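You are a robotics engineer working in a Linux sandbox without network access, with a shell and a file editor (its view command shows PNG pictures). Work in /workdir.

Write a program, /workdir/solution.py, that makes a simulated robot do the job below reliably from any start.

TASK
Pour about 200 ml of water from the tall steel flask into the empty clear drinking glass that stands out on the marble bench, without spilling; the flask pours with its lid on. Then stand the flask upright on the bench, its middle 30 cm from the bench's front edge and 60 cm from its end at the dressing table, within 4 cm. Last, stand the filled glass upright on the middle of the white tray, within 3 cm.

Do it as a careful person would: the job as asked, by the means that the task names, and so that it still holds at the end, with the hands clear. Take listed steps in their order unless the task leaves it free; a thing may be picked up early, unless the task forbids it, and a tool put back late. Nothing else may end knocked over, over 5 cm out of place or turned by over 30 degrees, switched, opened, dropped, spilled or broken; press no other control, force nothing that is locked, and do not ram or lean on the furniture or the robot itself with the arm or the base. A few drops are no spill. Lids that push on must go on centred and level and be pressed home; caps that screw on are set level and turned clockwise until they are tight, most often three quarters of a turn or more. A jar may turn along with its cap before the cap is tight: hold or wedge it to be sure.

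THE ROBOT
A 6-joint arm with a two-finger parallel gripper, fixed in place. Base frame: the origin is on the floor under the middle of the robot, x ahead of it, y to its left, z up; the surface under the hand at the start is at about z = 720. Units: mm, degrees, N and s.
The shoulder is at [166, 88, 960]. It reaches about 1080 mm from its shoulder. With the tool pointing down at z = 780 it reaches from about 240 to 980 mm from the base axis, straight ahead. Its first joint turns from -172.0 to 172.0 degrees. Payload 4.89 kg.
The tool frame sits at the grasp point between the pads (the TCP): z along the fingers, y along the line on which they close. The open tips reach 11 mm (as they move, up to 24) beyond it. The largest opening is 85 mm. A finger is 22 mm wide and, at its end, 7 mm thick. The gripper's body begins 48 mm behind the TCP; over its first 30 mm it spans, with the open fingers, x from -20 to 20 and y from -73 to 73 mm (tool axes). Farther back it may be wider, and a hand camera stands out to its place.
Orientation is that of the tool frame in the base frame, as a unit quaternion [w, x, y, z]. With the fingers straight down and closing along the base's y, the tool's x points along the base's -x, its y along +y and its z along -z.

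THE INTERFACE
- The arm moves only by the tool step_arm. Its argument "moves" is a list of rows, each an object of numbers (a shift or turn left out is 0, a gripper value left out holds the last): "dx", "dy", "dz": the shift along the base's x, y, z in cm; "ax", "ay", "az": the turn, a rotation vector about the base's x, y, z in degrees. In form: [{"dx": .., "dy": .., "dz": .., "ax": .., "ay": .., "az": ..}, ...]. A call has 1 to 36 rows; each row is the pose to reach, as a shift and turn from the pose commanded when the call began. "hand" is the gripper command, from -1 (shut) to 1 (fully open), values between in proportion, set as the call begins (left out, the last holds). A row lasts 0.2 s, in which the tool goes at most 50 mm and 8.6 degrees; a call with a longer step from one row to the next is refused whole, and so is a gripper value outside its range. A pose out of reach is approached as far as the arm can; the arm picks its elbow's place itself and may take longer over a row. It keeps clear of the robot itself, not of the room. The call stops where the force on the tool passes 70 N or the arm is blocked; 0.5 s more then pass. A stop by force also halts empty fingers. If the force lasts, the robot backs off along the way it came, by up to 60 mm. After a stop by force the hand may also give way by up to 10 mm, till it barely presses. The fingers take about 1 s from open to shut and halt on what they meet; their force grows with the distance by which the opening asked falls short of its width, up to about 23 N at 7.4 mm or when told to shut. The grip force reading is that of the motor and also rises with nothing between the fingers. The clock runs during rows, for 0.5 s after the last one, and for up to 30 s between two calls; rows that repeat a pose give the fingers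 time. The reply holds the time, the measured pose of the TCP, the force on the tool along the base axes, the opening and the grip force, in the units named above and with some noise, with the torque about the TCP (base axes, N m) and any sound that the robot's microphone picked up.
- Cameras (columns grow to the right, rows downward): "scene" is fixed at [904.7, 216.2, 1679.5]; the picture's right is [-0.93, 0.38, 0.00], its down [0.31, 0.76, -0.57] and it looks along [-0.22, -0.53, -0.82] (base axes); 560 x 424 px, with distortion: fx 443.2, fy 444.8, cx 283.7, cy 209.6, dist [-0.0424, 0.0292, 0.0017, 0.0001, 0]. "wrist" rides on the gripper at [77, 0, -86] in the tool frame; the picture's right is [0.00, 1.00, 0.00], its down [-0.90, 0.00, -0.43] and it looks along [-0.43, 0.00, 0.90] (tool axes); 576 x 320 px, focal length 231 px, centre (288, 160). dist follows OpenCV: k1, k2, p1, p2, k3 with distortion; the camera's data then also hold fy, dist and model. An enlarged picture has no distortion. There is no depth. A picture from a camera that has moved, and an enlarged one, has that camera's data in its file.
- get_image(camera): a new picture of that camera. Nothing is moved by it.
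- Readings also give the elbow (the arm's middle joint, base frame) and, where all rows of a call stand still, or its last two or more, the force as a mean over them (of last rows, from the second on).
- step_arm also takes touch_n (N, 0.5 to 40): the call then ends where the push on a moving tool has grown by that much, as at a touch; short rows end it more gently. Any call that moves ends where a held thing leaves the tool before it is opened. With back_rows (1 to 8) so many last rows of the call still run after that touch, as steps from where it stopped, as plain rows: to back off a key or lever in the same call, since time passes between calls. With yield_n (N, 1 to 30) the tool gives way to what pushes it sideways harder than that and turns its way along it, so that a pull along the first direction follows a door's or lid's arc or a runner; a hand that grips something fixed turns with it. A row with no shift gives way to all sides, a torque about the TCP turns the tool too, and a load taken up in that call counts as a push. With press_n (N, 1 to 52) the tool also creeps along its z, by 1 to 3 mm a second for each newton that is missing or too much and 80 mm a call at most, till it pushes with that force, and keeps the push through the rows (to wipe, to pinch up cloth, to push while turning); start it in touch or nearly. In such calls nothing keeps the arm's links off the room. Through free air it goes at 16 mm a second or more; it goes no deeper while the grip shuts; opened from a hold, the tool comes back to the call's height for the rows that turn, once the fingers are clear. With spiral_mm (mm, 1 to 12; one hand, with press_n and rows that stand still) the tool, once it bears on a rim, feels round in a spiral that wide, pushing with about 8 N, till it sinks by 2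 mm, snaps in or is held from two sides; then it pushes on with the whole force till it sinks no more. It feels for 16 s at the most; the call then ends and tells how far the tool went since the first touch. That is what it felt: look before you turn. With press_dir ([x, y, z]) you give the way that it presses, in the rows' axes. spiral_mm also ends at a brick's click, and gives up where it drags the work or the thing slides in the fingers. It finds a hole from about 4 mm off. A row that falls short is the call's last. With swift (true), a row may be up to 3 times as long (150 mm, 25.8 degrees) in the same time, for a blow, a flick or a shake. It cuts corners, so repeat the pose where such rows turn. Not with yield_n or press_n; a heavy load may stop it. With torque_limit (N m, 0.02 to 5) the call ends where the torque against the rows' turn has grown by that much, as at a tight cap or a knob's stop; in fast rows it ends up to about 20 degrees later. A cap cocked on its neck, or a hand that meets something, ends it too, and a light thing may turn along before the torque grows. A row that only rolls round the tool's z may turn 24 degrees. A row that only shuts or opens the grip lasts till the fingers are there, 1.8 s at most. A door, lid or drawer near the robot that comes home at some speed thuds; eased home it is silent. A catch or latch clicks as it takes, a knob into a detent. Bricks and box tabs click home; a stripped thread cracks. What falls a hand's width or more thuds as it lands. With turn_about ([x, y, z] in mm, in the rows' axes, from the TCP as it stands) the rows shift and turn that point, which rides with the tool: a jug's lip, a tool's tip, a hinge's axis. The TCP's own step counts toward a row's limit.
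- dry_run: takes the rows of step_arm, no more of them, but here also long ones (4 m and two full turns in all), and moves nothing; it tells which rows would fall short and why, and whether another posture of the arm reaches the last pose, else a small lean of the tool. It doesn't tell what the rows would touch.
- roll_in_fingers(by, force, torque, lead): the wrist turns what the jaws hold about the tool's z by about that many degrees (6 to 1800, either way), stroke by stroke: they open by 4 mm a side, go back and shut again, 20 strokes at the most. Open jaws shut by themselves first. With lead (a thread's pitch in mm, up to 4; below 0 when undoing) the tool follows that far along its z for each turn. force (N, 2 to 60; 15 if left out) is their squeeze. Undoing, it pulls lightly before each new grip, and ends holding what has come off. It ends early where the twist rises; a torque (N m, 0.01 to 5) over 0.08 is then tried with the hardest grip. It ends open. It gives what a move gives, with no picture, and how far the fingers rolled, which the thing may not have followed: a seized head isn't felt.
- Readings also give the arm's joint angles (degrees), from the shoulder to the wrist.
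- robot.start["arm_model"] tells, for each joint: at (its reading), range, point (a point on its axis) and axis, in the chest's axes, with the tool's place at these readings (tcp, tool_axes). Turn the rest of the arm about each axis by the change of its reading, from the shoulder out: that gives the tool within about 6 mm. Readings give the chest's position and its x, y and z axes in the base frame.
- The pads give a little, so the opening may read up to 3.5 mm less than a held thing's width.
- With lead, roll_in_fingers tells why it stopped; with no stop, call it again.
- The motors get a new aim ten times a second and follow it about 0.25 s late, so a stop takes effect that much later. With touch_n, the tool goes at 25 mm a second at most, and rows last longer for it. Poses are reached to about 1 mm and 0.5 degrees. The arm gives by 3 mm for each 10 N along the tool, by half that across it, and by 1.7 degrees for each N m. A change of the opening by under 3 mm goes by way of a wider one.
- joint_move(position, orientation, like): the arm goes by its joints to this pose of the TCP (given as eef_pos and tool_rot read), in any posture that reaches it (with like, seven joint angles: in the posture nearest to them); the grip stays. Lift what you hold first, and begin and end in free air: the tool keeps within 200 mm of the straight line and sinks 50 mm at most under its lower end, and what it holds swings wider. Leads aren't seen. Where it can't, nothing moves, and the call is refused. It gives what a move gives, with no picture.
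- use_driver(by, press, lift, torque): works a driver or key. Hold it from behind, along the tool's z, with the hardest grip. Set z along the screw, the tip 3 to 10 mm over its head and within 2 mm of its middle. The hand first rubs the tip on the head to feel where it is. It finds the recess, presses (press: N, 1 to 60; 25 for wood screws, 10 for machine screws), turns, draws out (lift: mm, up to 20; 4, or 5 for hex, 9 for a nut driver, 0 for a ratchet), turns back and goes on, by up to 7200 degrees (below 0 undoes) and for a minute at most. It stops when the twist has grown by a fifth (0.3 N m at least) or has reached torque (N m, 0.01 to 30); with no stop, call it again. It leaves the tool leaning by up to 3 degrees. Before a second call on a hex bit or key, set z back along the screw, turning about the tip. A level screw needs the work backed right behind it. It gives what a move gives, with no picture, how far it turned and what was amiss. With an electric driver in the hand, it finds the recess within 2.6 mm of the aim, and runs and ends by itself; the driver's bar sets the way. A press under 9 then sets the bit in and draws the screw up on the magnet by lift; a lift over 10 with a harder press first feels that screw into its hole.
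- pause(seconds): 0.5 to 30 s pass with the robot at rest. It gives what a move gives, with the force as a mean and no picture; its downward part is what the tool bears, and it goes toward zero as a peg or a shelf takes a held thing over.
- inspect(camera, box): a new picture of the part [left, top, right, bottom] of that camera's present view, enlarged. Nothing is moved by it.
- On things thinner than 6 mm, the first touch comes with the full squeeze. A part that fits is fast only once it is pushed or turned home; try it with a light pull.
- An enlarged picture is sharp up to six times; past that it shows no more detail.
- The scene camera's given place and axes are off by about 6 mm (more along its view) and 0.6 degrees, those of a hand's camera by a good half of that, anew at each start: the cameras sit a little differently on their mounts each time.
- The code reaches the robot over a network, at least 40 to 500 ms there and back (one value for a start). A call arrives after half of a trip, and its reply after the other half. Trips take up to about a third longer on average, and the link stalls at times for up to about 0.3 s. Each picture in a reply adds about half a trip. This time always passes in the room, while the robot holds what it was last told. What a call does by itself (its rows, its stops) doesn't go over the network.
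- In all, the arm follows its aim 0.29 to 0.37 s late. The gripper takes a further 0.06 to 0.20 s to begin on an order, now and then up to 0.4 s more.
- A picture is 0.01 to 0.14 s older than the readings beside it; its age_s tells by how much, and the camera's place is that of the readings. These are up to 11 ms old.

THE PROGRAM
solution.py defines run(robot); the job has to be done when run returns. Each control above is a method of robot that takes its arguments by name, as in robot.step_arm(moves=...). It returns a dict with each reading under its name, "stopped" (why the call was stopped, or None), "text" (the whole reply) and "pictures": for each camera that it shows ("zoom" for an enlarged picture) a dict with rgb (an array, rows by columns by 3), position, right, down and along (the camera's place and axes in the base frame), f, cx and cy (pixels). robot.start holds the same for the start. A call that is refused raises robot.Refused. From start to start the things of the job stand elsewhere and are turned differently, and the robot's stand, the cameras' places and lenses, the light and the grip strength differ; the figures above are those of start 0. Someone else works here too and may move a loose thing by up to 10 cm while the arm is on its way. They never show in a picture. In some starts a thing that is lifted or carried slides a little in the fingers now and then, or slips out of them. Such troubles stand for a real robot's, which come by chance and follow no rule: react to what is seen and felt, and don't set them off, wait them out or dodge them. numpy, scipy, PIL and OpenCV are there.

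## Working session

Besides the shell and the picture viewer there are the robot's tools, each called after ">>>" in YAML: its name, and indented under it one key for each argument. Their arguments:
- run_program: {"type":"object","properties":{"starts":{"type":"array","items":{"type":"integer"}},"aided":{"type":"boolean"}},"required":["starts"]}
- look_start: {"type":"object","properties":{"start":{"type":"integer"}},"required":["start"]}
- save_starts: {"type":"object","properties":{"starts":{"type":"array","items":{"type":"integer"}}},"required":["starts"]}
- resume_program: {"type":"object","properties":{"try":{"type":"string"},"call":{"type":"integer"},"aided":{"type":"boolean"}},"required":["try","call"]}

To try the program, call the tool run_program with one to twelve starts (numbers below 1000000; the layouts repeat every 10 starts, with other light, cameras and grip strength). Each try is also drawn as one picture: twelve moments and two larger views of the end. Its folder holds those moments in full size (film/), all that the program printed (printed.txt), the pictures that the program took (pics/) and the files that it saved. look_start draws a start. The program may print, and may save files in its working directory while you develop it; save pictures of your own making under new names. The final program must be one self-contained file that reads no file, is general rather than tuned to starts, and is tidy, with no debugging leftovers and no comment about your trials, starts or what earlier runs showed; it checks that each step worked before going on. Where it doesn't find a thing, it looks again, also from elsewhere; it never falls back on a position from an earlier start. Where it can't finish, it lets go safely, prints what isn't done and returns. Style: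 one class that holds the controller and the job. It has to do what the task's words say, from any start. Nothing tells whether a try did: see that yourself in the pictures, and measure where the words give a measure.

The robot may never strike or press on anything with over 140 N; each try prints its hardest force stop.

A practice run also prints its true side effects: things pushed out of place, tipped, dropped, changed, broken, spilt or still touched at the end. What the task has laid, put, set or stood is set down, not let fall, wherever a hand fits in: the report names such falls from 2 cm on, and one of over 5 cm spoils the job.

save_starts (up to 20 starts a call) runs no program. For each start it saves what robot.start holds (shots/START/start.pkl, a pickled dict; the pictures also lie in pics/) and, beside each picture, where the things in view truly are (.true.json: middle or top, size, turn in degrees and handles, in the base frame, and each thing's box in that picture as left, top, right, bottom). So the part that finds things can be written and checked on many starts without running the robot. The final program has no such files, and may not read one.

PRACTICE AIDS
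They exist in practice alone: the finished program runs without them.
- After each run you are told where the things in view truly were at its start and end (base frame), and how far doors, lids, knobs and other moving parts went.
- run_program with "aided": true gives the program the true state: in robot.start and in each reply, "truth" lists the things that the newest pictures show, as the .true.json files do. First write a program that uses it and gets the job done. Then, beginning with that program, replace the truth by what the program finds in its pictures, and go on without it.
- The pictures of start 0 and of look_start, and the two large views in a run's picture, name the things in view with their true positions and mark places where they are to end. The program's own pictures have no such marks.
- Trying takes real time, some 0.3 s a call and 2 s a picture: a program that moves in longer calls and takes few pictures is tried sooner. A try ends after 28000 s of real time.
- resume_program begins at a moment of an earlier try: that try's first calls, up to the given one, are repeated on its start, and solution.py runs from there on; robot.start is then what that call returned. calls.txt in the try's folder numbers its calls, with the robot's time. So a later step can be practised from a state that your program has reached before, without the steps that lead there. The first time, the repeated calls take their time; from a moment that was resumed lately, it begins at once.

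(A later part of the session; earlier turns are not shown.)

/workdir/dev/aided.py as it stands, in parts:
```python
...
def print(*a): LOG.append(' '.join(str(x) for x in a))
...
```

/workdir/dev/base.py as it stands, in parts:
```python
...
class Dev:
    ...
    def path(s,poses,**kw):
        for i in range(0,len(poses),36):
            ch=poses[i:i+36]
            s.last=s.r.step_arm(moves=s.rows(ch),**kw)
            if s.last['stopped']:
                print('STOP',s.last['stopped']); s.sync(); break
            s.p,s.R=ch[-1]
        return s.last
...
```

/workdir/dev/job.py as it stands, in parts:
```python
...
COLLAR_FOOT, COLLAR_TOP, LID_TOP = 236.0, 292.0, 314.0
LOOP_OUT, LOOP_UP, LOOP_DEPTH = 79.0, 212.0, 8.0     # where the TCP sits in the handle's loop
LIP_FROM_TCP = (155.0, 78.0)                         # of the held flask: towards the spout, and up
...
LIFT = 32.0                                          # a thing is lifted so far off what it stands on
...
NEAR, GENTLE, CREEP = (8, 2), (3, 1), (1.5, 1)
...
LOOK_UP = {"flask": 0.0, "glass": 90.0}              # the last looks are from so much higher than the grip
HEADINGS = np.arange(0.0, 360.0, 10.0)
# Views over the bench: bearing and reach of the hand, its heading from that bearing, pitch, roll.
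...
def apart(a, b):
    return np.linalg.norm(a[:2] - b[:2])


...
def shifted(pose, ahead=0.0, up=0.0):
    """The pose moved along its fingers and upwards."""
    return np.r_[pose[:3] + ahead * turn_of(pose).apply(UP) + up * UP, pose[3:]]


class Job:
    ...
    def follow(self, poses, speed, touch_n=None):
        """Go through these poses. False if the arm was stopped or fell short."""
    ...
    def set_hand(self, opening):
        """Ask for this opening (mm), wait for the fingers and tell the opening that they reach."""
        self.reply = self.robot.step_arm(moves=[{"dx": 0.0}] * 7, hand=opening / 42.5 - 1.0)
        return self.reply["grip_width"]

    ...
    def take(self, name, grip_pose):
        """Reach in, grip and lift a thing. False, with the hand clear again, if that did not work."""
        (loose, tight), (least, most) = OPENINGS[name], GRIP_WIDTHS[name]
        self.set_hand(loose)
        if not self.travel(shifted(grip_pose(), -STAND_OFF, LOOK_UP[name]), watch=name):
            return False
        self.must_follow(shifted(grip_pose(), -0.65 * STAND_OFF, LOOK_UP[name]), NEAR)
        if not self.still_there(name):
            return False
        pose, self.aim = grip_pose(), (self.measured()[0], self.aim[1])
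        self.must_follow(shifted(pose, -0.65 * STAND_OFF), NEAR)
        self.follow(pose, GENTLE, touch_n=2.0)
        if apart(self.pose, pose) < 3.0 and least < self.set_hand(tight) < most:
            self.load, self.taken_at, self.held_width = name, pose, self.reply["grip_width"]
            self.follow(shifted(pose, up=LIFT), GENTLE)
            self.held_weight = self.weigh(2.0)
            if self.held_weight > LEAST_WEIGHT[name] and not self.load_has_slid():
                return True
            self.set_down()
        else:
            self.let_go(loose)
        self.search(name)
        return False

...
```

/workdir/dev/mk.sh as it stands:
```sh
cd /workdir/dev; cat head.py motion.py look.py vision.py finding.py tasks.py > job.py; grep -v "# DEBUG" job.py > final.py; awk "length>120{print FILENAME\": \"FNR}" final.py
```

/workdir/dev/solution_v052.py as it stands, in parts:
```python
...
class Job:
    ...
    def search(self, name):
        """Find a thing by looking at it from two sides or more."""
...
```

```bash
cd /workdir/dev; python - <<'E'
s=open('head.py').read()
s=s.replace("LOOP_OUT, LOOP_UP, LOOP_DEPTH = 79.0, 212.0, 8.0 ","LOOP_OUT, LOOP_UP, LOOP_DEPTH = 78.0, 212.0, 8.0 ")
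s=s.replace('''HEADINGS = np.arange''','''FEEL_ON = {"flask": 4.0, "glass": 0.0}               # the hand reaches so much past the grip, unless it touches
HEADINGS = np.arange''',1)
open('head.py','w').write(s)
s=open('tasks.py').read()
old='''        self.follow(pose, GENTLE, touch_n=2.0)
        if apart(self.pose, pose) < 3.0 and least < self.set_hand(tight) < most:
            self.load, self.taken_at, self.held_width = name, pose, self.reply["grip_width"]
            self.follow(shifted(pose, up=LIFT), GENTLE)
'''
new='''        self.follow(shifted(pose, FEEL_ON[name]), GENTLE, touch_n=2.0)
        if apart(self.pose, pose) < FEEL_ON[name] + 3.0 and least < self.set_hand(tight) < most:
            self.load, self.taken_at, self.held_width = name, self.pose, self.reply["grip_width"]
            self.follow(shifted(self.pose, up=LIFT), GENTLE)
'''
assert old in s
open('tasks.py','w').write(s.replace(old,new))
E
sh mk.sh; diff final.py solution_v052.py; grep -n -A8 "^def shifted\|^def pose_of" job.py; cd ..; cat > solution.py <<E
import sys; sys.path.insert(0,'/workdir/dev'); import aided
def run(robot): aided.go(aided.Logged, robot)
E
```

```text
28c28
< LOOP_OUT, LOOP_UP, LOOP_DEPTH = 78.0, 212.0, 8.0     # where the TCP sits in the handle's loop
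---
> LOOP_OUT, LOOP_UP, LOOP_DEPTH = 79.0, 212.0, 8.0     # where the TCP sits in the handle's loop
83d82
< FEEL_ON = {"flask": 4.0, "glass": 0.0}               # the hand reaches so much past the grip, unless it touches
812,815c811,814
<         self.follow(shifted(pose, FEEL_ON[name]), GENTLE, touch_n=2.0)
<         if apart(self.pose, pose) < FEEL_ON[name] + 3.0 and least < self.set_hand(tight) < most:
<             self.load, self.taken_at, self.held_width = name, self.pose, self.reply["grip_width"]
<             self.follow(shifted(self.pose, up=LIFT), GENTLE)
---
>         self.follow(pose, GENTLE, touch_n=2.0)
>         if apart(self.pose, pose) < 3.0 and least < self.set_hand(tight) < most:
>             self.load, self.taken_at, self.held_width = name, pose, self.reply["grip_width"]
>             self.follow(shifted(pose, up=LIFT), GENTLE)
122:def pose_of(place, turn):
123-    axes = (turn * LEVEL_HAND.inv()).as_matrix()
124-    pitch, roll = np.degrees([-np.arcsin(axes[2, 0]), np.arctan2(axes[2, 1], axes[2, 2])])
125-    return np.r_[place, heading_of(axes[:, 0]), pitch, roll]
126-
127-
128:def shifted(pose, ahead=0.0, up=0.0):
129-    """The pose moved along its fingers and upwards."""
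130-    return np.r_[pose[:3] + ahead * turn_of(pose).apply(UP) + up * UP, pose[3:]]
131-
132-
133-class Job:
134-    """The controller and the job. A step that cannot be done raises RuntimeError."""
135-
136-    def __init__(self, robot):
```

>>> run_program:
  starts: [310,311,312,313,314,315,116,317,318,319]
  aided: true

```text
start 310: the program ran to its end; ended at 542 s after 212 calls; force stops 0; side effects: none; picture: runs/059_start310/film.png
truly, at the start (base frame, mm): steel flask middle [631.0, -515.0, 866.0], turned 167.0 degrees; drinking glass middle [739.0, -122.0, 786.0], turned -9.0 degrees; marble bench top [605.0, -456.0, 720.0], turned -135.0 degrees; white tray middle [1027.0, -339.0, 729.0], turned -152.0 degrees; flask lid middle [646.0, -519.0, 1012.0], turned 167.0 degrees
truly, at the end (base frame, mm): steel flask middle [540.0, -397.0, 866.0], turned -117.0 degrees; drinking glass middle [1025.0, -339.0, 790.0], turned -17.0 degrees; marble bench top [605.0, -456.0, 720.0], turned -135.0 degrees; white tray middle [1027.0, -338.0, 729.0], turned -152.0 degrees; flask lid middle [547.0, -383.0, 1012.0], turned -117.0 degrees
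Done: 198 ml poured, the flask at its place, the glass on the tray.
calls 212 t 541.5

start 311: the program ran to its end; ended at 419 s after 168 calls; force stops 0; side effects: none; picture: runs/059_start311/film.png
truly, at the start (base frame, mm): steel flask middle [605.0, -434.0, 866.0], turned 165.0 degrees; drinking glass middle [698.0, -145.0, 786.0], turned 58.0 degrees; marble bench top [569.0, -562.0, 720.0], turned -135.0 degrees; white tray middle [879.0, -300.0, 729.0], turned -134.0 degrees
truly, at the end (base frame, mm): steel flask middle [496.0, -500.0, 866.0], turned -135.0 degrees; drinking glass middle [880.0, -300.0, 790.0], turned 47.0 degrees; marble bench top [569.0, -562.0, 720.0], turned -135.0 degrees; white tray middle [879.0, -300.0, 729.0], turned -134.0 degrees; flask lid middle [507.0, -489.0, 1012.0], turned -135.0 degrees
Done: 202 ml poured, the flask at its place, the glass on the tray.
calls 168 t 417.8

start 312: the program ran to its end; ended at 576 s after 183 calls; force stops 0; side effects: none; picture: runs/059_start312/film.png
truly, at the start (base frame, mm): steel flask middle [533.0, -567.0, 866.0], turned 136.0 degrees; drinking glass middle [629.0, -124.0, 786.0], turned -145.0 degrees; marble bench top [534.0, -456.0, 720.0], turned -135.0 degrees; white tray middle [838.0, -262.0, 729.0], turned 31.0 degrees; flask lid middle [544.0, -578.0, 1012.0], turned 136.0 degrees
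truly, at the end (base frame, mm): steel flask middle [464.0, -383.0, 866.0], turned -153.0 degrees; drinking glass middle [835.0, -263.0, 790.0], turned -156.0 degrees; marble bench top [534.0, -456.0, 720.0], turned -135.0 degrees; white tray middle [838.0, -262.0, 729.0], turned 31.0 degrees; flask lid middle [478.0, -376.0, 1012.0], turned -153.0 degrees
Done: 197 ml poured, the flask at its place, the glass on the tray.
calls 183 t 570.8

start 313: the program ran to its end; ended at 415 s after 161 calls; force stops 0; side effects: none; picture: runs/059_start313/film.png
truly, at the start (base frame, mm): steel flask middle [636.0, -682.0, 866.0], turned -170.0 degrees; drinking glass middle [660.0, -290.0, 786.0], turned 6.0 degrees; marble bench top [605.0, -527.0, 720.0], turned -135.0 degrees; white tray middle [998.0, -433.0, 729.0], turned -150.0 degrees
truly, at the end (base frame, mm): steel flask middle [530.0, -464.0, 866.0], turned -113.0 degrees; drinking glass middle [997.0, -432.0, 790.0], turned 22.0 degrees; marble bench top [605.0, -527.0, 720.0], turned -135.0 degrees; white tray middle [998.0, -433.0, 729.0], turned -150.0 degrees; flask lid middle [536.0, -449.0, 1012.0], turned -113.0 degrees
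truly, parts that move: middle chest drawer slides from 0 (shut) to 343 (open) mm: 0 at the start, 0 to 0 on the way, 0 at the end
Done: 211 ml poured, the flask at its place, the glass on the tray.
calls 161 t 413.8

start 314: the program ran to its end; ended at 479 s after 173 calls; force stops 0; side effects: none; picture: runs/059_start314/film.png
truly, at the start (base frame, mm): steel flask middle [828.0, -388.0, 866.0], turned -124.0 degrees; drinking glass middle [530.0, -164.0, 786.0], turned 93.0 degrees; marble bench top [700.0, -395.0, 720.0], turned -90.0 degrees; white tray middle [907.0, 67.0, 729.0], turned -10.0 degrees
truly, at the end (base frame, mm): steel flask middle [617.0, -402.0, 866.0], turned -57.0 degrees; drinking glass middle [911.0, 67.0, 790.0], turned 123.0 degrees; marble bench top [700.0, -395.0, 720.0], turned -90.0 degrees; white tray middle [907.0, 67.0, 729.0], turned -10.0 degrees
truly, parts that move: middle chest drawer slides from 0 (shut) to 343 (open) mm: 0 at the start, 0 to 0 on the way, 0 at the end
Done: 201 ml poured, the flask at its place, the glass on the tray.
calls 173 t 475.4

start 315: the program ran to its end; ended at 451 s after 174 calls; force stops 0; side effects: none; picture: runs/059_start315/film.png
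truly, at the start (base frame, mm): steel flask middle [871.0, -251.0, 866.0], turned 156.0 degrees; drinking glass middle [478.0, -28.0, 786.0], turned 171.0 degrees; marble bench top [600.0, -295.0, 720.0], turned -90.0 degrees; white tray middle [821.0, 78.0, 729.0], turned -147.0 degrees; flask lid middle [885.0, -257.0, 1012.0], turned 156.0 degrees
truly, at the end (base frame, mm): steel flask middle [515.0, -281.0, 866.0], turned 35.0 degrees; drinking glass middle [819.0, 80.0, 790.0], turned 101.0 degrees; marble bench top [600.0, -295.0, 720.0], turned -90.0 degrees; white tray middle [821.0, 78.0, 729.0], turned -147.0 degrees; flask lid middle [503.0, -290.0, 1012.0], turned 35.0 degrees
Done: 193 ml poured, the flask at its place, the glass on the tray.
calls 174 t 449.3

start 116: the program ran to its end; ended at 577 s after 232 calls; force stops 0; side effects: none; picture: runs/059_start116/film.png
truly, at the start (base frame, mm): steel flask middle [824.0, -569.0, 866.0], turned -75.0 degrees; drinking glass middle [660.0, -117.0, 786.0], turned 101.0 degrees; marble bench top [605.0, -456.0, 720.0], turned -135.0 degrees; white tray middle [933.0, -270.0, 729.0], turned -131.0 degrees
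truly, at the end (base frame, mm): steel flask middle [534.0, -391.0, 866.0], turned -114.0 degrees; drinking glass middle [932.0, -273.0, 790.0], turned 71.0 degrees; marble bench top [605.0, -456.0, 720.0], turned -135.0 degrees; white tray middle [933.0, -270.0, 729.0], turned -131.0 degrees; flask lid middle [540.0, -377.0, 1012.0], turned -114.0 degrees
Done: 207 ml poured, the flask at its place, the glass on the tray.
calls 232 t 576.1

start 317: the program ran to its end; ended at 550 s after 187 calls; force stops 0; side effects: none; picture: runs/059_start317/film.png
truly, at the start (base frame, mm): steel flask middle [809.0, -357.0, 866.0], turned 138.0 degrees; drinking glass middle [507.0, 8.0, 786.0], turned 13.0 degrees; marble bench top [650.0, -245.0, 720.0], turned -90.0 degrees; white tray middle [910.0, 171.0, 729.0], turned -62.0 degrees; flask lid middle [821.0, -367.0, 1012.0], turned 138.0 degrees
truly, at the end (base frame, mm): steel flask middle [553.0, -243.0, 866.0], turned 172.0 degrees; drinking glass middle [909.0, 174.0, 790.0], turned 21.0 degrees; marble bench top [650.0, -245.0, 720.0], turned -90.0 degrees; white tray middle [910.0, 171.0, 729.0], turned -62.0 degrees; flask lid middle [568.0, -245.0, 1012.0], turned 172.0 degrees
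Done: 193 ml poured, the flask at its place, the glass on the tray.
calls 187 t 546.6

start 318: the program ran to its end; ended at 453 s after 154 calls; force stops 0; side effects: none; picture: runs/059_start318/film.png
truly, at the start (base frame, mm): steel flask middle [473.0, -631.0, 866.0], turned -119.0 degrees; drinking glass middle [671.0, -227.0, 786.0], turned 104.0 degrees; marble bench top [569.0, -562.0, 720.0], turned -135.0 degrees; white tray middle [945.0, -237.0, 729.0], turned -134.0 degrees
truly, at the end (base frame, mm): steel flask middle [500.0, -491.0, 866.0], turned -134.0 degrees; drinking glass middle [945.0, -235.0, 790.0], turned 104.0 degrees; marble bench top [569.0, -562.0, 720.0], turned -135.0 degrees; white tray middle [945.0, -237.0, 729.0], turned -134.0 degrees
Done: 199 ml poured, the flask at its place, the glass on the tray.
calls 154 t 450.3

start 319: the program ran to its end; ended at 538 s after 192 calls; force stops 0; side effects: none; picture: runs/059_start319/film.png
truly, at the start (base frame, mm): steel flask middle [879.0, 211.0, 866.0], turned 124.0 degrees; drinking glass middle [607.0, 185.0, 786.0], turned 94.0 degrees; marble bench top [845.0, 145.0, 720.0], turned -45.0 degrees; white tray middle [700.0, 557.0, 729.0], turned -83.0 degrees
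truly, at the end (base frame, mm): steel flask middle [775.0, 96.0, 866.0], turned 115.0 degrees; drinking glass middle [699.0, 559.0, 790.0], turned 94.0 degrees; marble bench top [845.0, 145.0, 720.0], turned -45.0 degrees; white tray middle [700.0, 557.0, 729.0], turned -83.0 degrees
Done: 207 ml poured, the flask at its place, the glass on the tray.
calls 192 t 534.4
```

```bash
cd /workdir; cp dev/solution_v052.py solution.py; cd runs; for d in 059_*; do echo "== $d"; awk '/>> take \(.flask/{t=1} t&&/touch_n.: 2.0|hand.: 1.0|seconds.: 2.0|<< take/{print substr($0,1,150)} /<< take/{t=0}' $d/log.txt; grep -E "real tilt 7" $d/log.txt | tail -1 | cut -c40-200;  grep -E "step_arm.*touch_n.: np.float64\(9" $d/log.txt | cut -c1-160; done
```

```text
== 059_start116
#102 t221 step_arm 24 {'touch_n': 2.0} p [820.1, -611.3, 931.4] F [-0.7, 0.5, -0.3] M [-0.04, 0.01, 0.0] w 55.1 q5 -66 q6 90  
#103 t228 step_arm 7 {'hand': 1.0} p [820.4, -611.5, 932.3] F [0.52, -0.11, 2.48] M [0.01, 0.14, -0.02] w 75.1 q5 -66 q6 90  
#105 t233 pause  {'seconds': 2.0} p [819.8, -611.8, 959.9] F [0.17, 0.16, -17.72] M [-1.17, 0.44, -0.03] w 75.1 q5 -66 q6 88  
<< take True
 -92. ] tilt 75 real tilt 75.4 cmd 77.1 tip(tool) [-153.8  -78.9  -21.3] tip-rim: along -8.3 side -1.7 up 23.3 poured 187 glass [660.0, -117.0, 786.0] 0
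#166 t457 step_arm 27 {'touch_n': np.float64(9.354)} p [514.6, -453.7, 932.1] F [-1.4, -0.4, -1.0] M [-0.4, 0.01, 0.22] w 75.1 q5 -47 q6 90 STOP stopped in row 
== 059_start310
#53 t118 step_arm 24 {'touch_n': 2.0} p [559.1, -540.0, 932.6] F [0.1, 0.1, -1.1] M [0.01, 0.0, 0.0] w 55.2 q5 -132 q6 90 STOP stopped in row 24: the 
#54 t125 step_arm 7 {'hand': 1.0} p [559.0, -539.8, 932.1] F [-0.57, 0.32, -2.36] M [-0.1, 0.03, -0.03] w 74.8 q5 -132 q6 90  
#56 t130 pause  {'seconds': 2.0} p [558.8, -539.8, 960.2] F [0.08, -0.05, -17.69] M [-0.26, 1.11, 0.03] w 75.5 q5 -132 q6 88  
<< take True
-124. ] tilt 75 real tilt 75.0 cmd 80.4 tip(tool) [-150.1  -89.2  -20.1] tip-rim: along 2.5 side -3.4 up 29.3 poured 189 glass [739.0, -122.0, 786.0] 0
#137 t413 step_arm 27 {'touch_n': np.float64(9.414)} p [515.7, -453.4, 933.3] F [1.1, -2.2, -2.1] M [-0.23, 0.33, -0.05] w 76.0 q5 -48 q6 93 STOP stopped in row
== 059_start311
#54 t118 step_arm 24 {'touch_n': 2.0} p [528.5, -475.2, 931.4] F [0.1, 0.5, 0.0] M [0.0, -0.01, 0.01] w 55.2 q5 -119 q6 90 STOP stopped in row 24: the
#55 t125 step_arm 7 {'hand': 1.0} p [528.4, -475.1, 932.0] F [-0.21, -0.51, 2.6] M [0.07, -0.02, 0.05] w 74.9 q5 -119 q6 90  
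#57 t130 pause  {'seconds': 2.0} p [528.6, -474.3, 960.1] F [-0.07, -0.11, -17.76] M [-0.45, 1.08, -0.02] w 74.9 q5 -119 q6 88  
<< take True
-133. ] tilt 74 real tilt 74.4 cmd 75.2 tip(tool) [-154.7  -76.2  -23.6] tip-rim: along -10.1 side -4.5 up 22.2 poured 139 glass [698.0, -145.0, 786.0] 0
#106 t309 step_arm 27 {'touch_n': np.float64(9.378)} p [457.0, -550.1, 932.6] F [1.2, -1.4, -3.1] M [0.18, 0.16, -0.06] w 75.2 q5 -66 q6 92 STOP stopped in row 
== 059_start312
#56 t161 step_arm 24 {'touch_n': 2.0} p [431.9, -602.5, 934.4] F [-0.2, 0.5, 0.3] M [0.02, -0.01, 0.0] w 55.1 q5 -112 q6 90 STOP stopped in row 24: th
#57 t169 step_arm 7 {'hand': 1.0} p [432.6, -602.2, 932.5] F [0.78, 0.53, -8.65] M [0.08, 0.15, 0.03] w 74.4 q5 -112 q6 90  
#59 t175 pause  {'seconds': 2.0} p [433.5, -601.9, 961.3] F [-0.06, -0.08, -17.84] M [-0.35, 1.29, 0.0] w 74.4 q5 -112 q6 88  
<< take True
-129. ] tilt 75 real tilt 75.0 cmd 77.6 tip(tool) [-154.3  -80.8  -24.5] tip-rim: along -7.0 side -4.5 up 23.5 poured 189 glass [629.0, -124.0, 786.0] 0
#120 t429 step_arm 27 {'touch_n': np.float64(9.552)} p [408.5, -420.7, 932.3] F [-0.7, -1.6, -3.0] M [0.02, 0.1, -0.05] w 74.7 q5 -99 q6 89 STOP stopped in row 
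== 059_start313
#31 t67 step_arm 24 {'touch_n': 2.0} p [574.1, -704.1, 932.5] F [-0.1, -0.6, -0.7] M [-0.01, 0.03, -0.05] w 55.1 q5 -118 q6 90 STOP stopped in row 24:
#32 t74 step_arm 7 {'hand': 1.0} p [574.1, -703.9, 932.0] F [-0.23, 0.58, -2.28] M [0.04, -0.02, 0.01] w 75.0 q5 -118 q6 90  
#34 t79 pause  {'seconds': 2.0} p [575.0, -705.0, 960.4] F [0.12, 0.11, -17.63] M [-0.39, 1.24, -0.02] w 75.0 q5 -118 q6 88  
<< take True
 -85. ] tilt 75 real tilt 75.1 cmd 77.3 tip(tool) [-153.7  -80.1  -27.8] tip-rim: along -7.2 side -4.6 up 23.8 poured 181 glass [660.0, -290.0, 786.0] 0
#95 t298 step_arm 27 {'touch_n': np.float64(9.372)} p [513.2, -527.0, 932.7] F [0.2, -1.0, -2.7] M [0.15, -0.02, -0.03] w 75.0 q5 -45 q6 89 STOP stopped in row 
== 059_start314
#31 t76 step_arm 24 {'touch_n': 2.0} p [800.5, -445.8, 932.8] F [-0.9, -0.3, 0.5] M [0.03, -0.01, 0.02] w 54.9 q5 -81 q6 90 STOP stopped in row 24: th
#32 t83 step_arm 7 {'hand': 1.0} p [800.3, -445.5, 932.1] F [0.04, 0.03, -0.5] M [-0.08, -0.14, 0.11] w 74.6 q5 -81 q6 90  
#34 t89 pause  {'seconds': 2.0} p [801.1, -445.6, 960.3] F [-0.08, -0.09, -17.85] M [-0.99, 0.5, -0.02] w 75.2 q5 -81 q6 88  
<< take True
 -35. ] tilt 75 real tilt 75.0 cmd 78.9 tip(tool) [-152.7  -85.5  -20.2] tip-rim: along 0.0 side -2.2 up 26.4 poured 168 glass [530.0, -164.0, 786.0] 0
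#99 t333 step_arm 27 {'touch_n': np.float64(9.432)} p [653.0, -448.0, 934.2] F [2.9, -2.2, -4.1] M [-0.53, -0.11, 0.0] w 75.6 q5 7 q6 95 STOP stopped in row 25:
== 059_start315
#53 t120 step_arm 24 {'touch_n': 2.0} p [831.6, -183.1, 931.9] F [0.0, 0.2, 0.3] M [-0.03, 0.0, 0.02] w 55.5 q5 -3 q6 -90 STOP stopped in row 24: the 
#54 t127 step_arm 7 {'hand': 1.0} p [831.6, -183.2, 932.1] F [0.14, 0.14, 0.29] M [0.05, 0.03, 0.01] w 75.3 q5 -3 q6 -90  
#56 t133 pause  {'seconds': 2.0} p [832.4, -183.4, 961.2] F [0.08, -0.06, -17.62] M [0.94, 0.7, -0.02] w 75.3 q5 -3 q6 -87  
<< take True
4. ] tilt 75 real tilt 74.7 cmd 75.2 tip(tool) [-152.8   75.2  -21.3] tip-rim: along -11.1 side -2.8 up 24.5 poured 161 glass [478.0, -28.0, 786.0] 0
#105 t322 step_arm 27 {'touch_n': np.float64(9.521999999999998)} p [571.2, -250.6, 932.1] F [1.8, -1.2, -3.2] M [0.48, -0.49, 0.03] w 75.3 q5 -108 q6 -92 STOP s
== 059_start317
#31 t76 step_arm 24 {'touch_n': 2.0} p [769.6, -307.8, 932.6] F [-0.2, 0.1, -0.5] M [0.01, -0.02, 0.0] w 55.3 q5 11 q6 -89 STOP stopped in row 24: the
#32 t83 step_arm 7 {'hand': 1.0} p [769.4, -307.7, 932.2] F [-1.01, 1.17, -1.46] M [-0.07, -0.12, -0.08] w 75.7 q5 11 q6 -89  
#34 t89 pause  {'seconds': 2.0} p [769.2, -308.1, 961.2] F [-0.04, 0.18, -17.72] M [0.95, 0.83, 0.0] w 75.7 q5 11 q6 -89  
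<< take True
-176. ] tilt 75 real tilt 75.2 cmd 77.9 tip(tool) [-151.6   81.   -26.9] tip-rim: along -6.1 side -4.7 up 27.0 poured 186 glass [507.0, 8.0, 786.0] 0
#115 t403 step_arm 27 {'touch_n': np.float64(9.546)} p [488.7, -227.1, 932.5] F [-2.6, 2.7, -3.0] M [-0.01, 0.44, 0.06] w 75.7 q5 60 q6 -89 STOP stopped in row 
== 059_start318
#31 t74 step_arm 24 {'touch_n': 2.0} p [452.2, -691.2, 932.0] F [0.4, 0.5, 0.0] M [-0.01, 0.01, 0.01] w 55.1 q5 -34 q6 90 STOP stopped in row 24: the 
#32 t82 step_arm 7 {'hand': 1.0} p [452.1, -691.2, 932.1] F [-0.09, -0.12, 0.42] M [0.02, -0.03, 0.0] w 75.2 q5 -34 q6 90  
#34 t87 pause  {'seconds': 2.0} p [452.6, -690.1, 960.1] F [0.13, -0.05, -17.71] M [-1.11, 0.4, -0.04] w 75.1 q5 -34 q6 88  
<< take True
-107. ] tilt 75 real tilt 74.9 cmd 75.0 tip(tool) [-154.3  -75.2  -18.8] tip-rim: along -9.4 side 0.2 up 20.4 poured 169 glass [671.0, -227.0, 786.0] 0
#90 t326 step_arm 27 {'touch_n': np.float64(9.594)} p [461.4, -541.4, 932.4] F [0.9, -2.8, -2.9] M [-0.17, 0.48, -0.04] w 75.3 q5 -66 q6 92 STOP stopped in row 
== 059_start319
#45 t116 step_arm 24 {'touch_n': 2.0} p [853.0, 268.0, 932.1] F [0.1, -0.6, 0.0] M [-0.01, -0.04, 0.01] w 55.2 q5 -54 q6 -90 STOP stopped in row 24: t
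#46 t123 step_arm 7 {'hand': 1.0} p [853.0, 267.9, 932.3] F [0.15, 0.14, 0.69] M [-0.01, 0.01, -0.03] w 75.1 q5 -54 q6 -90  
#48 t129 pause  {'seconds': 2.0} p [853.1, 268.3, 960.5] F [-0.12, 0.05, -17.71] M [1.04, 0.53, -0.06] w 75.7 q5 -54 q6 -88  
<< take True
8. ] tilt 75 real tilt 75.1 cmd 80.8 tip(tool) [-148.    89.5  -25. ] tip-rim: along 4.1 side -5.1 up 31.5 poured 184 glass [607.0, 185.0, 786.0] 0
#125 t407 step_arm 27 {'touch_n': np.float64(9.558)} p [750.9, 151.6, 932.9] F [0.8, 1.9, -3.3] M [0.22, 0.34, 0.06] w 75.9 q5 -47 q6 -92 STOP stopped in row 26
```

```bash
cd /workdir; cmp solution.py dev/solution_v052.py && echo "solution.py = v052"; cd dev; cat > t_spout.py <<'E'
import glob,re,sys,numpy as np
np.set_printoptions(precision=1,suppress=True,linewidth=200)
for pat in sys.argv[1:]:
    A=[]
    for f in sorted(glob.glob(f'../runs/{pat}_*/log.txt')):
        R=[]
        for l in open(f):
            m=re.search(r'real tilt ([\d.]+) cmd ([\d.]+) tip\(tool\) \[(.*?)\] tip-rim: along (\S+) side (\S+) up (\S+) poured (\S+)',l)
            if m and float(m[1])>71: R.append([float(m[2])-float(m[1]),*map(float,m[3].split()),*map(float,m.group(4,5,6))])
        if R:
            R=np.array(R); R[:,2]=abs(R[:,2]); A.append(R)
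            print(f.split('/')[2],'n',len(R),'lag %.1f'%R[-1,0],'tip',R[-1,1:4],'along %.1f..%.1f side %.1f..%.1f up %.1f..%.1f'%(R[:,4].min(),R[:,4].max(),R[:,5].min(),R[:,5].max(),R[:,6].min(),R[:,6].max()))
    A=np.vstack(A); print(pat,'mean',A.mean(0),'sd',A.std(0),'\n')
E
python t_spout.py 041 050 059
```

```text
solution.py = v052
041_start70 n 6 lag 3.3 tip [-154.6   83.7  -22.2] along -4.0..-2.3 side -3.5..-2.0 up 23.4..24.6
041_start72 n 5 lag 2.2 tip [-153.2   80.   -19.4] along -8.2..-5.9 side -2.0..0.3 up 23.7..24.9
041_start74 n 5 lag 0.3 tip [-155.8   75.1  -15.9] along -12.0..-10.9 side 1.1..2.9 up 20.1..21.2
041_start76 n 5 lag 0.4 tip [-155.2   75.7  -22.9] along -11.8..-10.2 side -0.5..1.5 up 19.8..21.5
041_start77 n 7 lag -0.3 tip [-155.8   74.2  -21.8] along -11.4..-9.9 side -2.4..-0.7 up 19.2..20.9
041_start78 n 3 lag 2.3 tip [-153.8   79.8  -18.6] along -8.1..-6.7 side 0.3..2.7 up 23.1..24.2
041_start79 n 6 lag 2.1 tip [-155.    80.6  -23.5] along -6.9..-5.0 side -3.5..1.1 up 21.0..22.9
041 mean [   1.3 -155.    77.8  -18.8   -8.1   -0.6   22. ] sd [1.3 0.9 3.4 2.8 2.9 1.8 1.8] 

050_start300 n 5 lag 4.1 tip [-152.4   85.5  -23.9] along -2.7..-1.3 side -5.7..-4.4 up 25.8..26.8
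050_start301 n 4 lag 2.2 tip [-153.9   80.4  -19. ] along -5.6..-4.8 side -3.3..-0.1 up 23.5..24.2
050_start302 n 5 lag 0.9 tip [-155.7   76.3  -18.9] along -9.2..-8.8 side -1.9..1.3 up 20.1..21.7
050_start303 n 4 lag 0.3 tip [-153.4   75.2  -18.2] along -11.7..-11.0 side 0.6..2.0 up 22.5..23.2
050_start304 n 4 lag 1.9 tip [-155.4   80.   -16.9] along -7.0..-5.3 side 0.0..1.5 up 21.6..23.8
050_start305 n 5 lag 1.0 tip [-155.1   77.3  -21.6] along -9.4..-8.5 side -4.2..-0.0 up 20.6..22.8
050_start306 n 5 lag 2.2 tip [-153.3   80.7  -24.4] along -6.6..-5.6 side -3.3..2.0 up 24.1..25.1
050_start307 n 6 lag 3.1 tip [-154.9   83.4  -22.3] along -5.0..-3.3 side -6.6..-2.4 up 23.0..24.6
050_start308 n 5 lag 3.2 tip [-153.9   83.6  -20.4] along -4.0..-2.9 side -2.2..-0.8 up 23.5..25.1
050_start309 n 7 lag 2.4 tip [-155.4   81.5  -16.9] along -5.4..-4.2 side 0.0..5.0 up 21.6..23.0
050_start93 n 6 lag 1.1 tip [-154.6   77.6  -24.5] along -9.0..-7.3 side -5.7..-1.1 up 21.6..22.7
050 mean [   2.  -154.4   80.   -19.1   -6.2   -1.2   23.2] sd [1.1 1.  3.  4.  2.6 2.6 1.6] 

059_start116 n 6 lag 1.7 tip [-153.8   78.9  -21.3] along -8.9..-7.8 side -4.8..-0.6 up 23.3..23.9
059_start310 n 8 lag 5.4 tip [-150.1   89.2  -20.1] along 0.3..2.5 side -5.7..-3.4 up 27.8..29.6
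059_start311 n 4 lag 0.8 tip [-154.7   76.2  -23.6] along -10.9..-9.6 side -4.5..-3.5 up 20.7..22.4
059_start312 n 5 lag 2.6 tip [-154.3   80.8  -24.5] along -7.9..-6.9 side -4.5..-1.8 up 22.5..23.5
059_start313 n 6 lag 2.2 tip [-153.7   80.1  -27.8] along -8.1..-6.0 side -4.6..-1.3 up 22.2..24.0
059_start314 n 4 lag 3.9 tip [-152.7   85.5  -20.2] along -1.2..0.0 side -2.3..-1.8 up 25.1..26.4
059_start315 n 4 lag 0.5 tip [-152.8   75.2  -21.3] along -11.7..-10.2 side -2.8..-1.2 up 22.5..24.5
059_start317 n 10 lag 2.7 tip [-151.6   81.   -26.9] along -7.5..-5.2 side -6.4..0.2 up 25.8..27.2
059_start318 n 4 lag 0.1 tip [-154.3   75.2  -18.8] along -9.4..-8.2 side -1.6..0.4 up 20.4..22.6
059_start319 n 6 lag 5.7 tip [-148.    89.5  -25. ] along 1.7..4.1 side -5.2..-3.0 up 30.3..31.6
059 mean [   2.7 -152.4   81.5  -22.4   -5.    -3.1   25.4] sd [1.8 2.  4.8 2.9 4.8 1.7 3. ] 
```

```bash
cd /workdir/dev; sed -i 's/LOOP_OUT, LOOP_UP, LOOP_DEPTH = 78.0/LOOP_OUT, LOOP_UP, LOOP_DEPTH = 79.0/; s/FEEL_ON = {"flask": 4.0/FEEL_ON = {"flask": 2.5/' head.py; sh mk.sh; diff final.py solution_v052.py; cd ..; cat > solution.py <<E
import sys; sys.path.insert(0,'/workdir/dev'); import aided
def run(robot): aided.go(aided.Logged, robot)
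E
```

```text
83d82
< FEEL_ON = {"flask": 2.5, "glass": 0.0}               # the hand reaches so much past the grip, unless it touches
812,815c811,814
<         self.follow(shifted(pose, FEEL_ON[name]), GENTLE, touch_n=2.0)
<         if apart(self.pose, pose) < FEEL_ON[name] + 3.0 and least < self.set_hand(tight) < most:
<             self.load, self.taken_at, self.held_width = name, self.pose, self.reply["grip_width"]
<             self.follow(shifted(self.pose, up=LIFT), GENTLE)
---
>         self.follow(pose, GENTLE, touch_n=2.0)
>         if apart(self.pose, pose) < 3.0 and least < self.set_hand(tight) < most:
>             self.load, self.taken_at, self.held_width = name, pose, self.reply["grip_width"]
>             self.follow(shifted(pose, up=LIFT), GENTLE)
```

>>> run_program:
  starts: [310,314,319,116,321,322,323,327]
  aided: true

```text
start 310: the program ran to its end; ended at 522 s after 210 calls; force stops 0; side effects: none; picture: runs/060_start310/film.png
truly, at the start (base frame, mm): steel flask middle [631.0, -515.0, 866.0], turned 167.0 degrees; drinking glass middle [739.0, -122.0, 786.0], turned -9.0 degrees; marble bench top [605.0, -456.0, 720.0], turned -135.0 degrees; white tray middle [1027.0, -339.0, 729.0], turned -152.0 degrees; flask lid middle [646.0, -519.0, 1012.0], turned 167.0 degrees
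truly, at the end (base frame, mm): steel flask middle [537.0, -402.0, 866.0], turned -118.0 degrees; drinking glass middle [1025.0, -339.0, 790.0], turned -28.0 degrees; marble bench top [605.0, -456.0, 720.0], turned -135.0 degrees; white tray middle [1027.0, -339.0, 729.0], turned -152.0 degrees; flask lid middle [545.0, -388.0, 1012.0], turned -118.0 degrees
Done: 202 ml poured, the flask at its place, the glass on the tray.
calls 210 t 521.7

start 314: the program ran to its end; ended at 475 s after 173 calls; force stops 0; side effects: none; picture: runs/060_start314/film.png
truly, at the start (base frame, mm): steel flask middle [828.0, -388.0, 866.0], turned -124.0 degrees; drinking glass middle [530.0, -164.0, 786.0], turned 93.0 degrees; marble bench top [700.0, -395.0, 720.0], turned -90.0 degrees; white tray middle [907.0, 67.0, 729.0], turned -10.0 degrees
truly, at the end (base frame, mm): steel flask middle [617.0, -403.0, 866.0], turned -58.0 degrees; drinking glass middle [911.0, 69.0, 790.0], turned 124.0 degrees; marble bench top [700.0, -395.0, 720.0], turned -90.0 degrees; white tray middle [907.0, 67.0, 729.0], turned -10.0 degrees
truly, parts that move: middle chest drawer slides from 0 (shut) to 343 (open) mm: 0 at the start, 0 to 0 on the way, 0 at the end
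Done: 196 ml poured, the flask at its place, the glass on the tray.
calls 173 t 471.2

start 319: the program ran to its end; ended at 487 s after 180 calls; force stops 0; side effects: none; picture: runs/060_start319/film.png
truly, at the start (base frame, mm): steel flask middle [879.0, 211.0, 866.0], turned 124.0 degrees; drinking glass middle [607.0, 185.0, 786.0], turned 94.0 degrees; marble bench top [845.0, 145.0, 720.0], turned -45.0 degrees; white tray middle [700.0, 557.0, 729.0], turned -83.0 degrees
truly, at the end (base frame, mm): steel flask middle [777.0, 101.0, 866.0], turned 114.0 degrees; drinking glass middle [699.0, 559.0, 790.0], turned 96.0 degrees; marble bench top [845.0, 145.0, 720.0], turned -45.0 degrees; white tray middle [700.0, 557.0, 729.0], turned -83.0 degrees
Done: 190 ml poured, the flask at its place, the glass on the tray.
calls 180 t 483.4

start 116: the program ran to its end; ended at 505 s after 205 calls; force stops 0; side effects: none; picture: runs/060_start116/film.png
truly, at the start (base frame, mm): steel flask middle [824.0, -569.0, 866.0], turned -75.0 degrees; drinking glass middle [660.0, -117.0, 786.0], turned 101.0 degrees; marble bench top [605.0, -456.0, 720.0], turned -135.0 degrees; white tray middle [933.0, -270.0, 729.0], turned -131.0 degrees
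truly, at the end (base frame, mm): steel flask middle [534.0, -396.0, 866.0], turned -115.0 degrees; drinking glass middle [933.0, -271.0, 790.0], turned 71.0 degrees; marble bench top [605.0, -456.0, 720.0], turned -135.0 degrees; white tray middle [933.0, -270.0, 729.0], turned -131.0 degrees; flask lid middle [540.0, -382.0, 1012.0], turned -115.0 degrees
Done: 197 ml poured, the flask at its place, the glass on the tray.
calls 205 t 503.2

start 321: the program ran to its end; ended at 571 s after 220 calls; force stops 0; side effects: none; picture: runs/060_start321/film.png
truly, at the start (base frame, mm): steel flask middle [605.0, -434.0, 866.0], turned 165.0 degrees; drinking glass middle [698.0, -145.0, 786.0], turned 58.0 degrees; marble bench top [569.0, -562.0, 720.0], turned -135.0 degrees; white tray middle [879.0, -300.0, 729.0], turned -134.0 degrees; flask lid middle [620.0, -438.0, 1012.0], turned 165.0 degrees
truly, at the end (base frame, mm): steel flask middle [496.0, -495.0, 866.0], turned -134.0 degrees; drinking glass middle [878.0, -299.0, 790.0], turned 30.0 degrees; marble bench top [569.0, -562.0, 720.0], turned -135.0 degrees; white tray middle [879.0, -300.0, 729.0], turned -134.0 degrees; flask lid middle [507.0, -484.0, 1012.0], turned -134.0 degrees
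Done: 206 ml poured, the flask at its place, the glass on the tray.
calls 220 t 568.3

start 322: the program ran to its end; ended at 478 s after 173 calls; force stops 0; side effects: none; picture: runs/060_start322/film.png
truly, at the start (base frame, mm): steel flask middle [533.0, -567.0, 866.0], turned 136.0 degrees; drinking glass middle [629.0, -124.0, 786.0], turned -145.0 degrees; marble bench top [534.0, -456.0, 720.0], turned -135.0 degrees; white tray middle [838.0, -262.0, 729.0], turned 31.0 degrees; flask lid middle [544.0, -578.0, 1012.0], turned 136.0 degrees
truly, at the end (base frame, mm): steel flask middle [461.0, -388.0, 866.0], turned -155.0 degrees; drinking glass middle [835.0, -265.0, 790.0], turned -156.0 degrees; marble bench top [534.0, -456.0, 720.0], turned -135.0 degrees; white tray middle [838.0, -262.0, 729.0], turned 31.0 degrees; flask lid middle [475.0, -381.0, 1012.0], turned -155.0 degrees
Done: 202 ml poured, the flask at its place, the glass on the tray.
calls 173 t 475.1

start 323: the program ran to its end; ended at 402 s after 157 calls; force stops 0; side effects: none; picture: runs/060_start323/film.png
truly, at the start (base frame, mm): steel flask middle [636.0, -682.0, 866.0], turned -170.0 degrees; drinking glass middle [660.0, -290.0, 786.0], turned 6.0 degrees; marble bench top [605.0, -527.0, 720.0], turned -135.0 degrees; white tray middle [998.0, -433.0, 729.0], turned -150.0 degrees
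truly, at the end (base frame, mm): steel flask middle [532.0, -465.0, 866.0], turned -115.0 degrees; drinking glass middle [995.0, -433.0, 790.0], turned 20.0 degrees; marble bench top [605.0, -527.0, 720.0], turned -135.0 degrees; white tray middle [998.0, -433.0, 729.0], turned -150.0 degrees; flask lid middle [538.0, -451.0, 1012.0], turned -115.0 degrees
Done: 199 ml poured, the flask at its place, the glass on the tray.
calls 157 t 400.2

start 327: the program ran to its end; ended at 533 s after 208 calls; force stops 0; side effects: none; picture: runs/060_start327/film.png
truly, at the start (base frame, mm): steel flask middle [809.0, -357.0, 866.0], turned 138.0 degrees; drinking glass middle [507.0, 8.0, 786.0], turned 13.0 degrees; marble bench top [650.0, -245.0, 720.0], turned -90.0 degrees; white tray middle [910.0, 171.0, 729.0], turned -62.0 degrees
truly, at the end (base frame, mm): steel flask middle [563.0, -232.0, 866.0], turned 35.0 degrees; drinking glass middle [910.0, 172.0, 790.0], turned 18.0 degrees; marble bench top [650.0, -245.0, 720.0], turned -90.0 degrees; white tray middle [910.0, 171.0, 729.0], turned -62.0 degrees; flask lid middle [550.0, -241.0, 1012.0], turned 35.0 degrees
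Done: 200 ml poured, the flask at its place, the glass on the tray.
calls 208 t 531.1
```

```bash
cd /workdir; cp dev/solution_v052.py solution.py; cd dev; python t_spout.py 060; grep -c "<< take False" ../runs/060_*/log.txt
```

```text
060_start116 n 4 lag 1.4 tip [-156.2   78.4  -18.2] along -7.6..-6.6 side -3.3..-0.8 up 20.6..22.1
060_start310 n 7 lag 4.3 tip [-152.3   85.7  -22.8] along -1.3..0.0 side -5.5..-2.2 up 25.3..27.2
060_start314 n 5 lag 3.7 tip [-154.1   84.3  -20.6] along -2.1..-0.3 side -2.7..-1.4 up 23.8..25.6
060_start319 n 5 lag 5.0 tip [-150.    87.4  -23. ] along 0.4..1.2 side -5.0..-1.9 up 28.7..30.0
060_start321 n 5 lag 1.1 tip [-154.5   77.7  -24.3] along -8.7..-7.6 side -4.2..0.4 up 22.0..22.8
060_start322 n 5 lag 0.2 tip [-155.8   75.8  -19.1] along -11.6..-10.5 side 0.5..1.7 up 20.3..21.0
060_start323 n 5 lag 2.1 tip [-155.9   79.9  -21.8] along -8.4..-7.1 side -1.9..-0.3 up 21.5..22.6
060_start327 n 8 lag 1.7 tip [-155.9   78.5  -20.3] along -9.3..-6.8 side -4.9..-2.2 up 20.6..21.7
060 mean [   2.3 -154.4   80.9  -20.6   -5.2   -2.3   23.5] sd [1.5 2.  4.  2.5 4.1 1.9 2.9] 

../runs/060_start116/log.txt:0
../runs/060_start310/log.txt:0
../runs/060_start314/log.txt:0
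../runs/060_start319/log.txt:0
../runs/060_start321/log.txt:0
../runs/060_start322/log.txt:0
../runs/060_start323/log.txt:0
../runs/060_start327/log.txt:1
```

```bash
cd /workdir; cmp solution.py dev/solution_v052.py && echo "solution.py = v052"; cd runs; for s in 327 321; do echo "== $s"; grep -E "take|still_there False|carry_glass|search|STOP" 060_start$s/log.txt | cut -c1-170; done; echo; grep -B32 "<< take False" 060_start327/log.txt | grep -v "look " | cut -c1-175
```

```text
solution.py = v052
== 327
>> take ('flask',)
#31 t67 step_arm 23 {'touch_n': 2.0} p [764.9, -307.7, 932.0] F [-0.3, -0.2, 0.2] M [-0.01, -0.01, 0.01] w 55.1 q5 10 q6 -89 STOP stopped in row 23: the force on the tool
<< take True
#99 t325 step_arm 27 {'touch_n': np.float64(9.6)} p [620.1, -198.6, 931.6] F [0.6, -0.3, -1.2] M [-0.01, -0.03, -0.01] w 75.5 q5 -119 q6 -90 STOP stopped in row 27: the f
>> take ('glass',)
#126 t386 step_arm 27 {'touch_n': np.float64(2.4299999999999997)} p [506.9, 8.8, 795.4] F [0.3, -0.1, -3.7] M [0.0, 0.02, 0.01] w 65.5 q5 -117 q6 9 STOP stopped in row 16
>> search ('glass',)
<< search None
<< take False
>> take ('glass',)
<< take True
<< carry_glass True
#187 t501 step_arm 27 {'touch_n': np.float64(2.4059999999999997)} p [907.7, 173.4, 787.0] F [0.5, 1.1, -2.0] M [-0.02, -0.01, 0.02] w 64.0 q5 -119 q6 10 STOP stopped in r
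>> search ('glass',)
<< search None
== 321
>> search ('flask',)
<< search None
>> take ('flask',)
<< take True
#114 t363 step_arm 27 {'touch_n': np.float64(9.438)} p [458.2, -548.2, 932.1] F [-1.2, -2.4, -4.3] M [-0.02, 0.37, 0.06] w 74.8 q5 -66 q6 91 STOP stopped in row 27: the f
>> take ('glass',)
<< take True
#145 t432 step_arm 4 {'touch_n': 2.0} p [777.3, -211.5, 817.4] F [0.9, -1.3, 0.0] M [0.01, 0.01, -0.01] w 66.7 q5 -87 q6 -1 STOP stopped in row 3: the force on the tool c
#148 t438 step_arm 4 {'touch_n': 2.0} p [778.0, -212.2, 824.3] F [2.5, -0.5, -0.6] M [-0.08, -0.06, 0.01] w 66.8 q5 -87 q6 -1 STOP stopped in row 2: the force on the tool
<< carry_glass False
#156 t454 step_arm 19 {'touch_n': np.float64(2.544)} p [819.1, -246.9, 813.9] F [-0.2, 0.4, -3.9] M [-0.04, -0.02, 0.0] w 66.8 q5 -89 q6 -0 STOP stopped in row 15: the fo
>> search ('glass',)
<< search None
>> take ('glass',)
<< take True
<< carry_glass True
#199 t537 step_arm 27 {'touch_n': np.float64(2.274)} p [879.0, -299.3, 783.0] F [0.4, -0.2, -3.4] M [-0.04, -0.02, 0.03] w 63.5 q5 -92 q6 0 STOP stopped in row 25: the fo
>> search ('glass',)
<< search None

<< still_there True
#117 t363 step_arm 5  p [453.9, 38.7, 891.2] F [-1.0, -0.3, 0.2] M [-0.01, -0.01, 0.02] w 85.1 q5 -125 q6 12  
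      find glass [506.3   8.2   0. ] near [505.9   8.6   0. ] score 1.41/2.00 cpu 0.1 ('err', array([-0.7,  0.2,  0. ]))
<< still_there True
#120 t367 step_arm 12  p [450.9, 39.9, 801.1] F [0.1, 0.7, -1.3] M [0.0, 0.02, -0.02] w 85.1 q5 -125 q6 12  
#121 t372 step_arm 22 {'touch_n': 2.0} p [505.5, 9.1, 783.4] F [0.3, 0.1, -0.2] M [0.03, -0.01, 0.04] w 85.1 q5 -117 q6 9  
#122 t375 step_arm 7 {'hand': -1.0} p [505.4, 9.2, 783.4] F [-0.23, -0.11, 0.17] M [0.0, -0.02, -0.06] w 64.3 q5 -117 q6 9  
#123 t378 step_arm 11  p [506.7, 8.6, 815.1] F [-0.4, 0.4, -4.8] M [-0.01, -0.01, 0.0] w 65.5 q5 -117 q6 9  
#124 t380 pause  {'seconds': 2.0} p [506.7, 8.7, 815.0] F [0.16, -0.13, -3.85] M [0.0, 0.03, -0.03] w 65.5 q5 -117 q6 9  
>> set_down ()
#125 t382 pause  {'seconds': 1.0} p [506.7, 8.7, 815.0] F [-0.02, -0.11, -4.05] M [-0.02, -0.01, 0.04] w 65.5 q5 -117 q6 9  
#126 t386 step_arm 27 {'touch_n': np.float64(2.4299999999999997)} p [506.9, 8.8, 795.4] F [0.3, -0.1, -3.7] M [0.0, 0.02, 0.01] w 65.5 q5 -117 q6 9 STOP stopped in row 16: the
#127 t388 pause  {'seconds': 1.0} p [506.5, 8.9, 795.4] F [0.45, -0.21, -2.87] M [0.0, -0.05, -0.02] w 65.5 q5 -117 q6 9  
#128 t388 step_arm 1  p [506.5, 8.9, 795.4] F [0.3, -0.5, -0.8] M [-0.03, -0.04, 0.01] w 65.5 q5 -117 q6 9  
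#129 t390 pause  {'seconds': 1.0} p [506.5, 8.9, 795.4] F [-0.15, -0.17, -0.02] M [0.01, -0.07, -0.02] w 65.5 q5 -117 q6 9  
#130 t393 step_arm 7 {'hand': 1.0} p [506.4, 9.0, 794.6] F [0.01, 0.13, -0.14] M [0.01, -0.01, 0.01] w 85.3 q5 -117 q6 9  
#131 t394 step_arm 1  p [506.4, 9.1, 794.6] F [0.19, -0.46, 0.33] M [0.02, 0.03, 0.03] w 85.3 q5 -117 q6 9  
#132 t395 pause  {'seconds': 1.0} p [506.4, 9.1, 794.6] F [-0.05, -0.37, 0.06] M [0.01, -0.01, 0.01] w 85.3 q5 -117 q6 9  
#133 t403 step_arm 34 {'touch_n': 1.5} p [422.1, 57.8, 820.0] F [0.3, -0.4, 0.4] M [0.0, -0.03, 0.01] w 85.3 q5 -131 q6 15  
<< set_down None
>> search ('glass',)
#134 t406 step_arm 9  p [419.2, 56.5, 1151.1] F [0.3, 0.0, 1.3] M [0.03, 0.01, -0.02] w 85.3 q5 -134 q6 2  
#135 t407 step_arm 3  p [337.0, 71.0, 1188.6] F [0.7, -0.9, 0.7] M [-0.02, -0.02, 0.0] w 85.3 q5 -125 q6 1  
#136 t410 step_arm 9  p [336.3, 71.1, 1190.8] F [-0.2, -0.7, 1.0] M [0.0, 0.0, -0.02] w 85.3 q5 -114 q6 14  
#139 t412 step_arm 4  p [336.4, 71.7, 1190.8] F [0.3, 1.2, -0.1] M [-0.01, -0.02, 0.02] w 85.3 q5 -126 q6 1  
#140 t415 step_arm 12  p [368.6, -105.5, 1191.3] F [0.0, -0.6, -0.3] M [0.01, 0.01, -0.01] w 85.3 q5 42 q6 2  
#141 t417 step_arm 9  p [368.8, -106.6, 1191.5] F [0.6, 0.9, 0.3] M [-0.05, 0.01, -0.03] w 85.3 q5 45 q6 29  
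      find glass [506.8   8.2   0. ] near [506.3   8.2   0. ] score 2.70/4.00 cpu 0.2 ('err', array([-1.2,  0.2,  0. ]))
<< search None
<< take False
```

```bash
cd /workdir; cp dev/final.py solution.py; cp solution.py dev/solution_v061.py; grep -n -i -E "debug|open\(|pickle|truth|sys\.|start [0-9]" solution.py; python -m pyflakes solution.py 2>&1 | head; wc -l solution.py
```

```text
python3.13: No module named pyflakes
1219 solution.py
```

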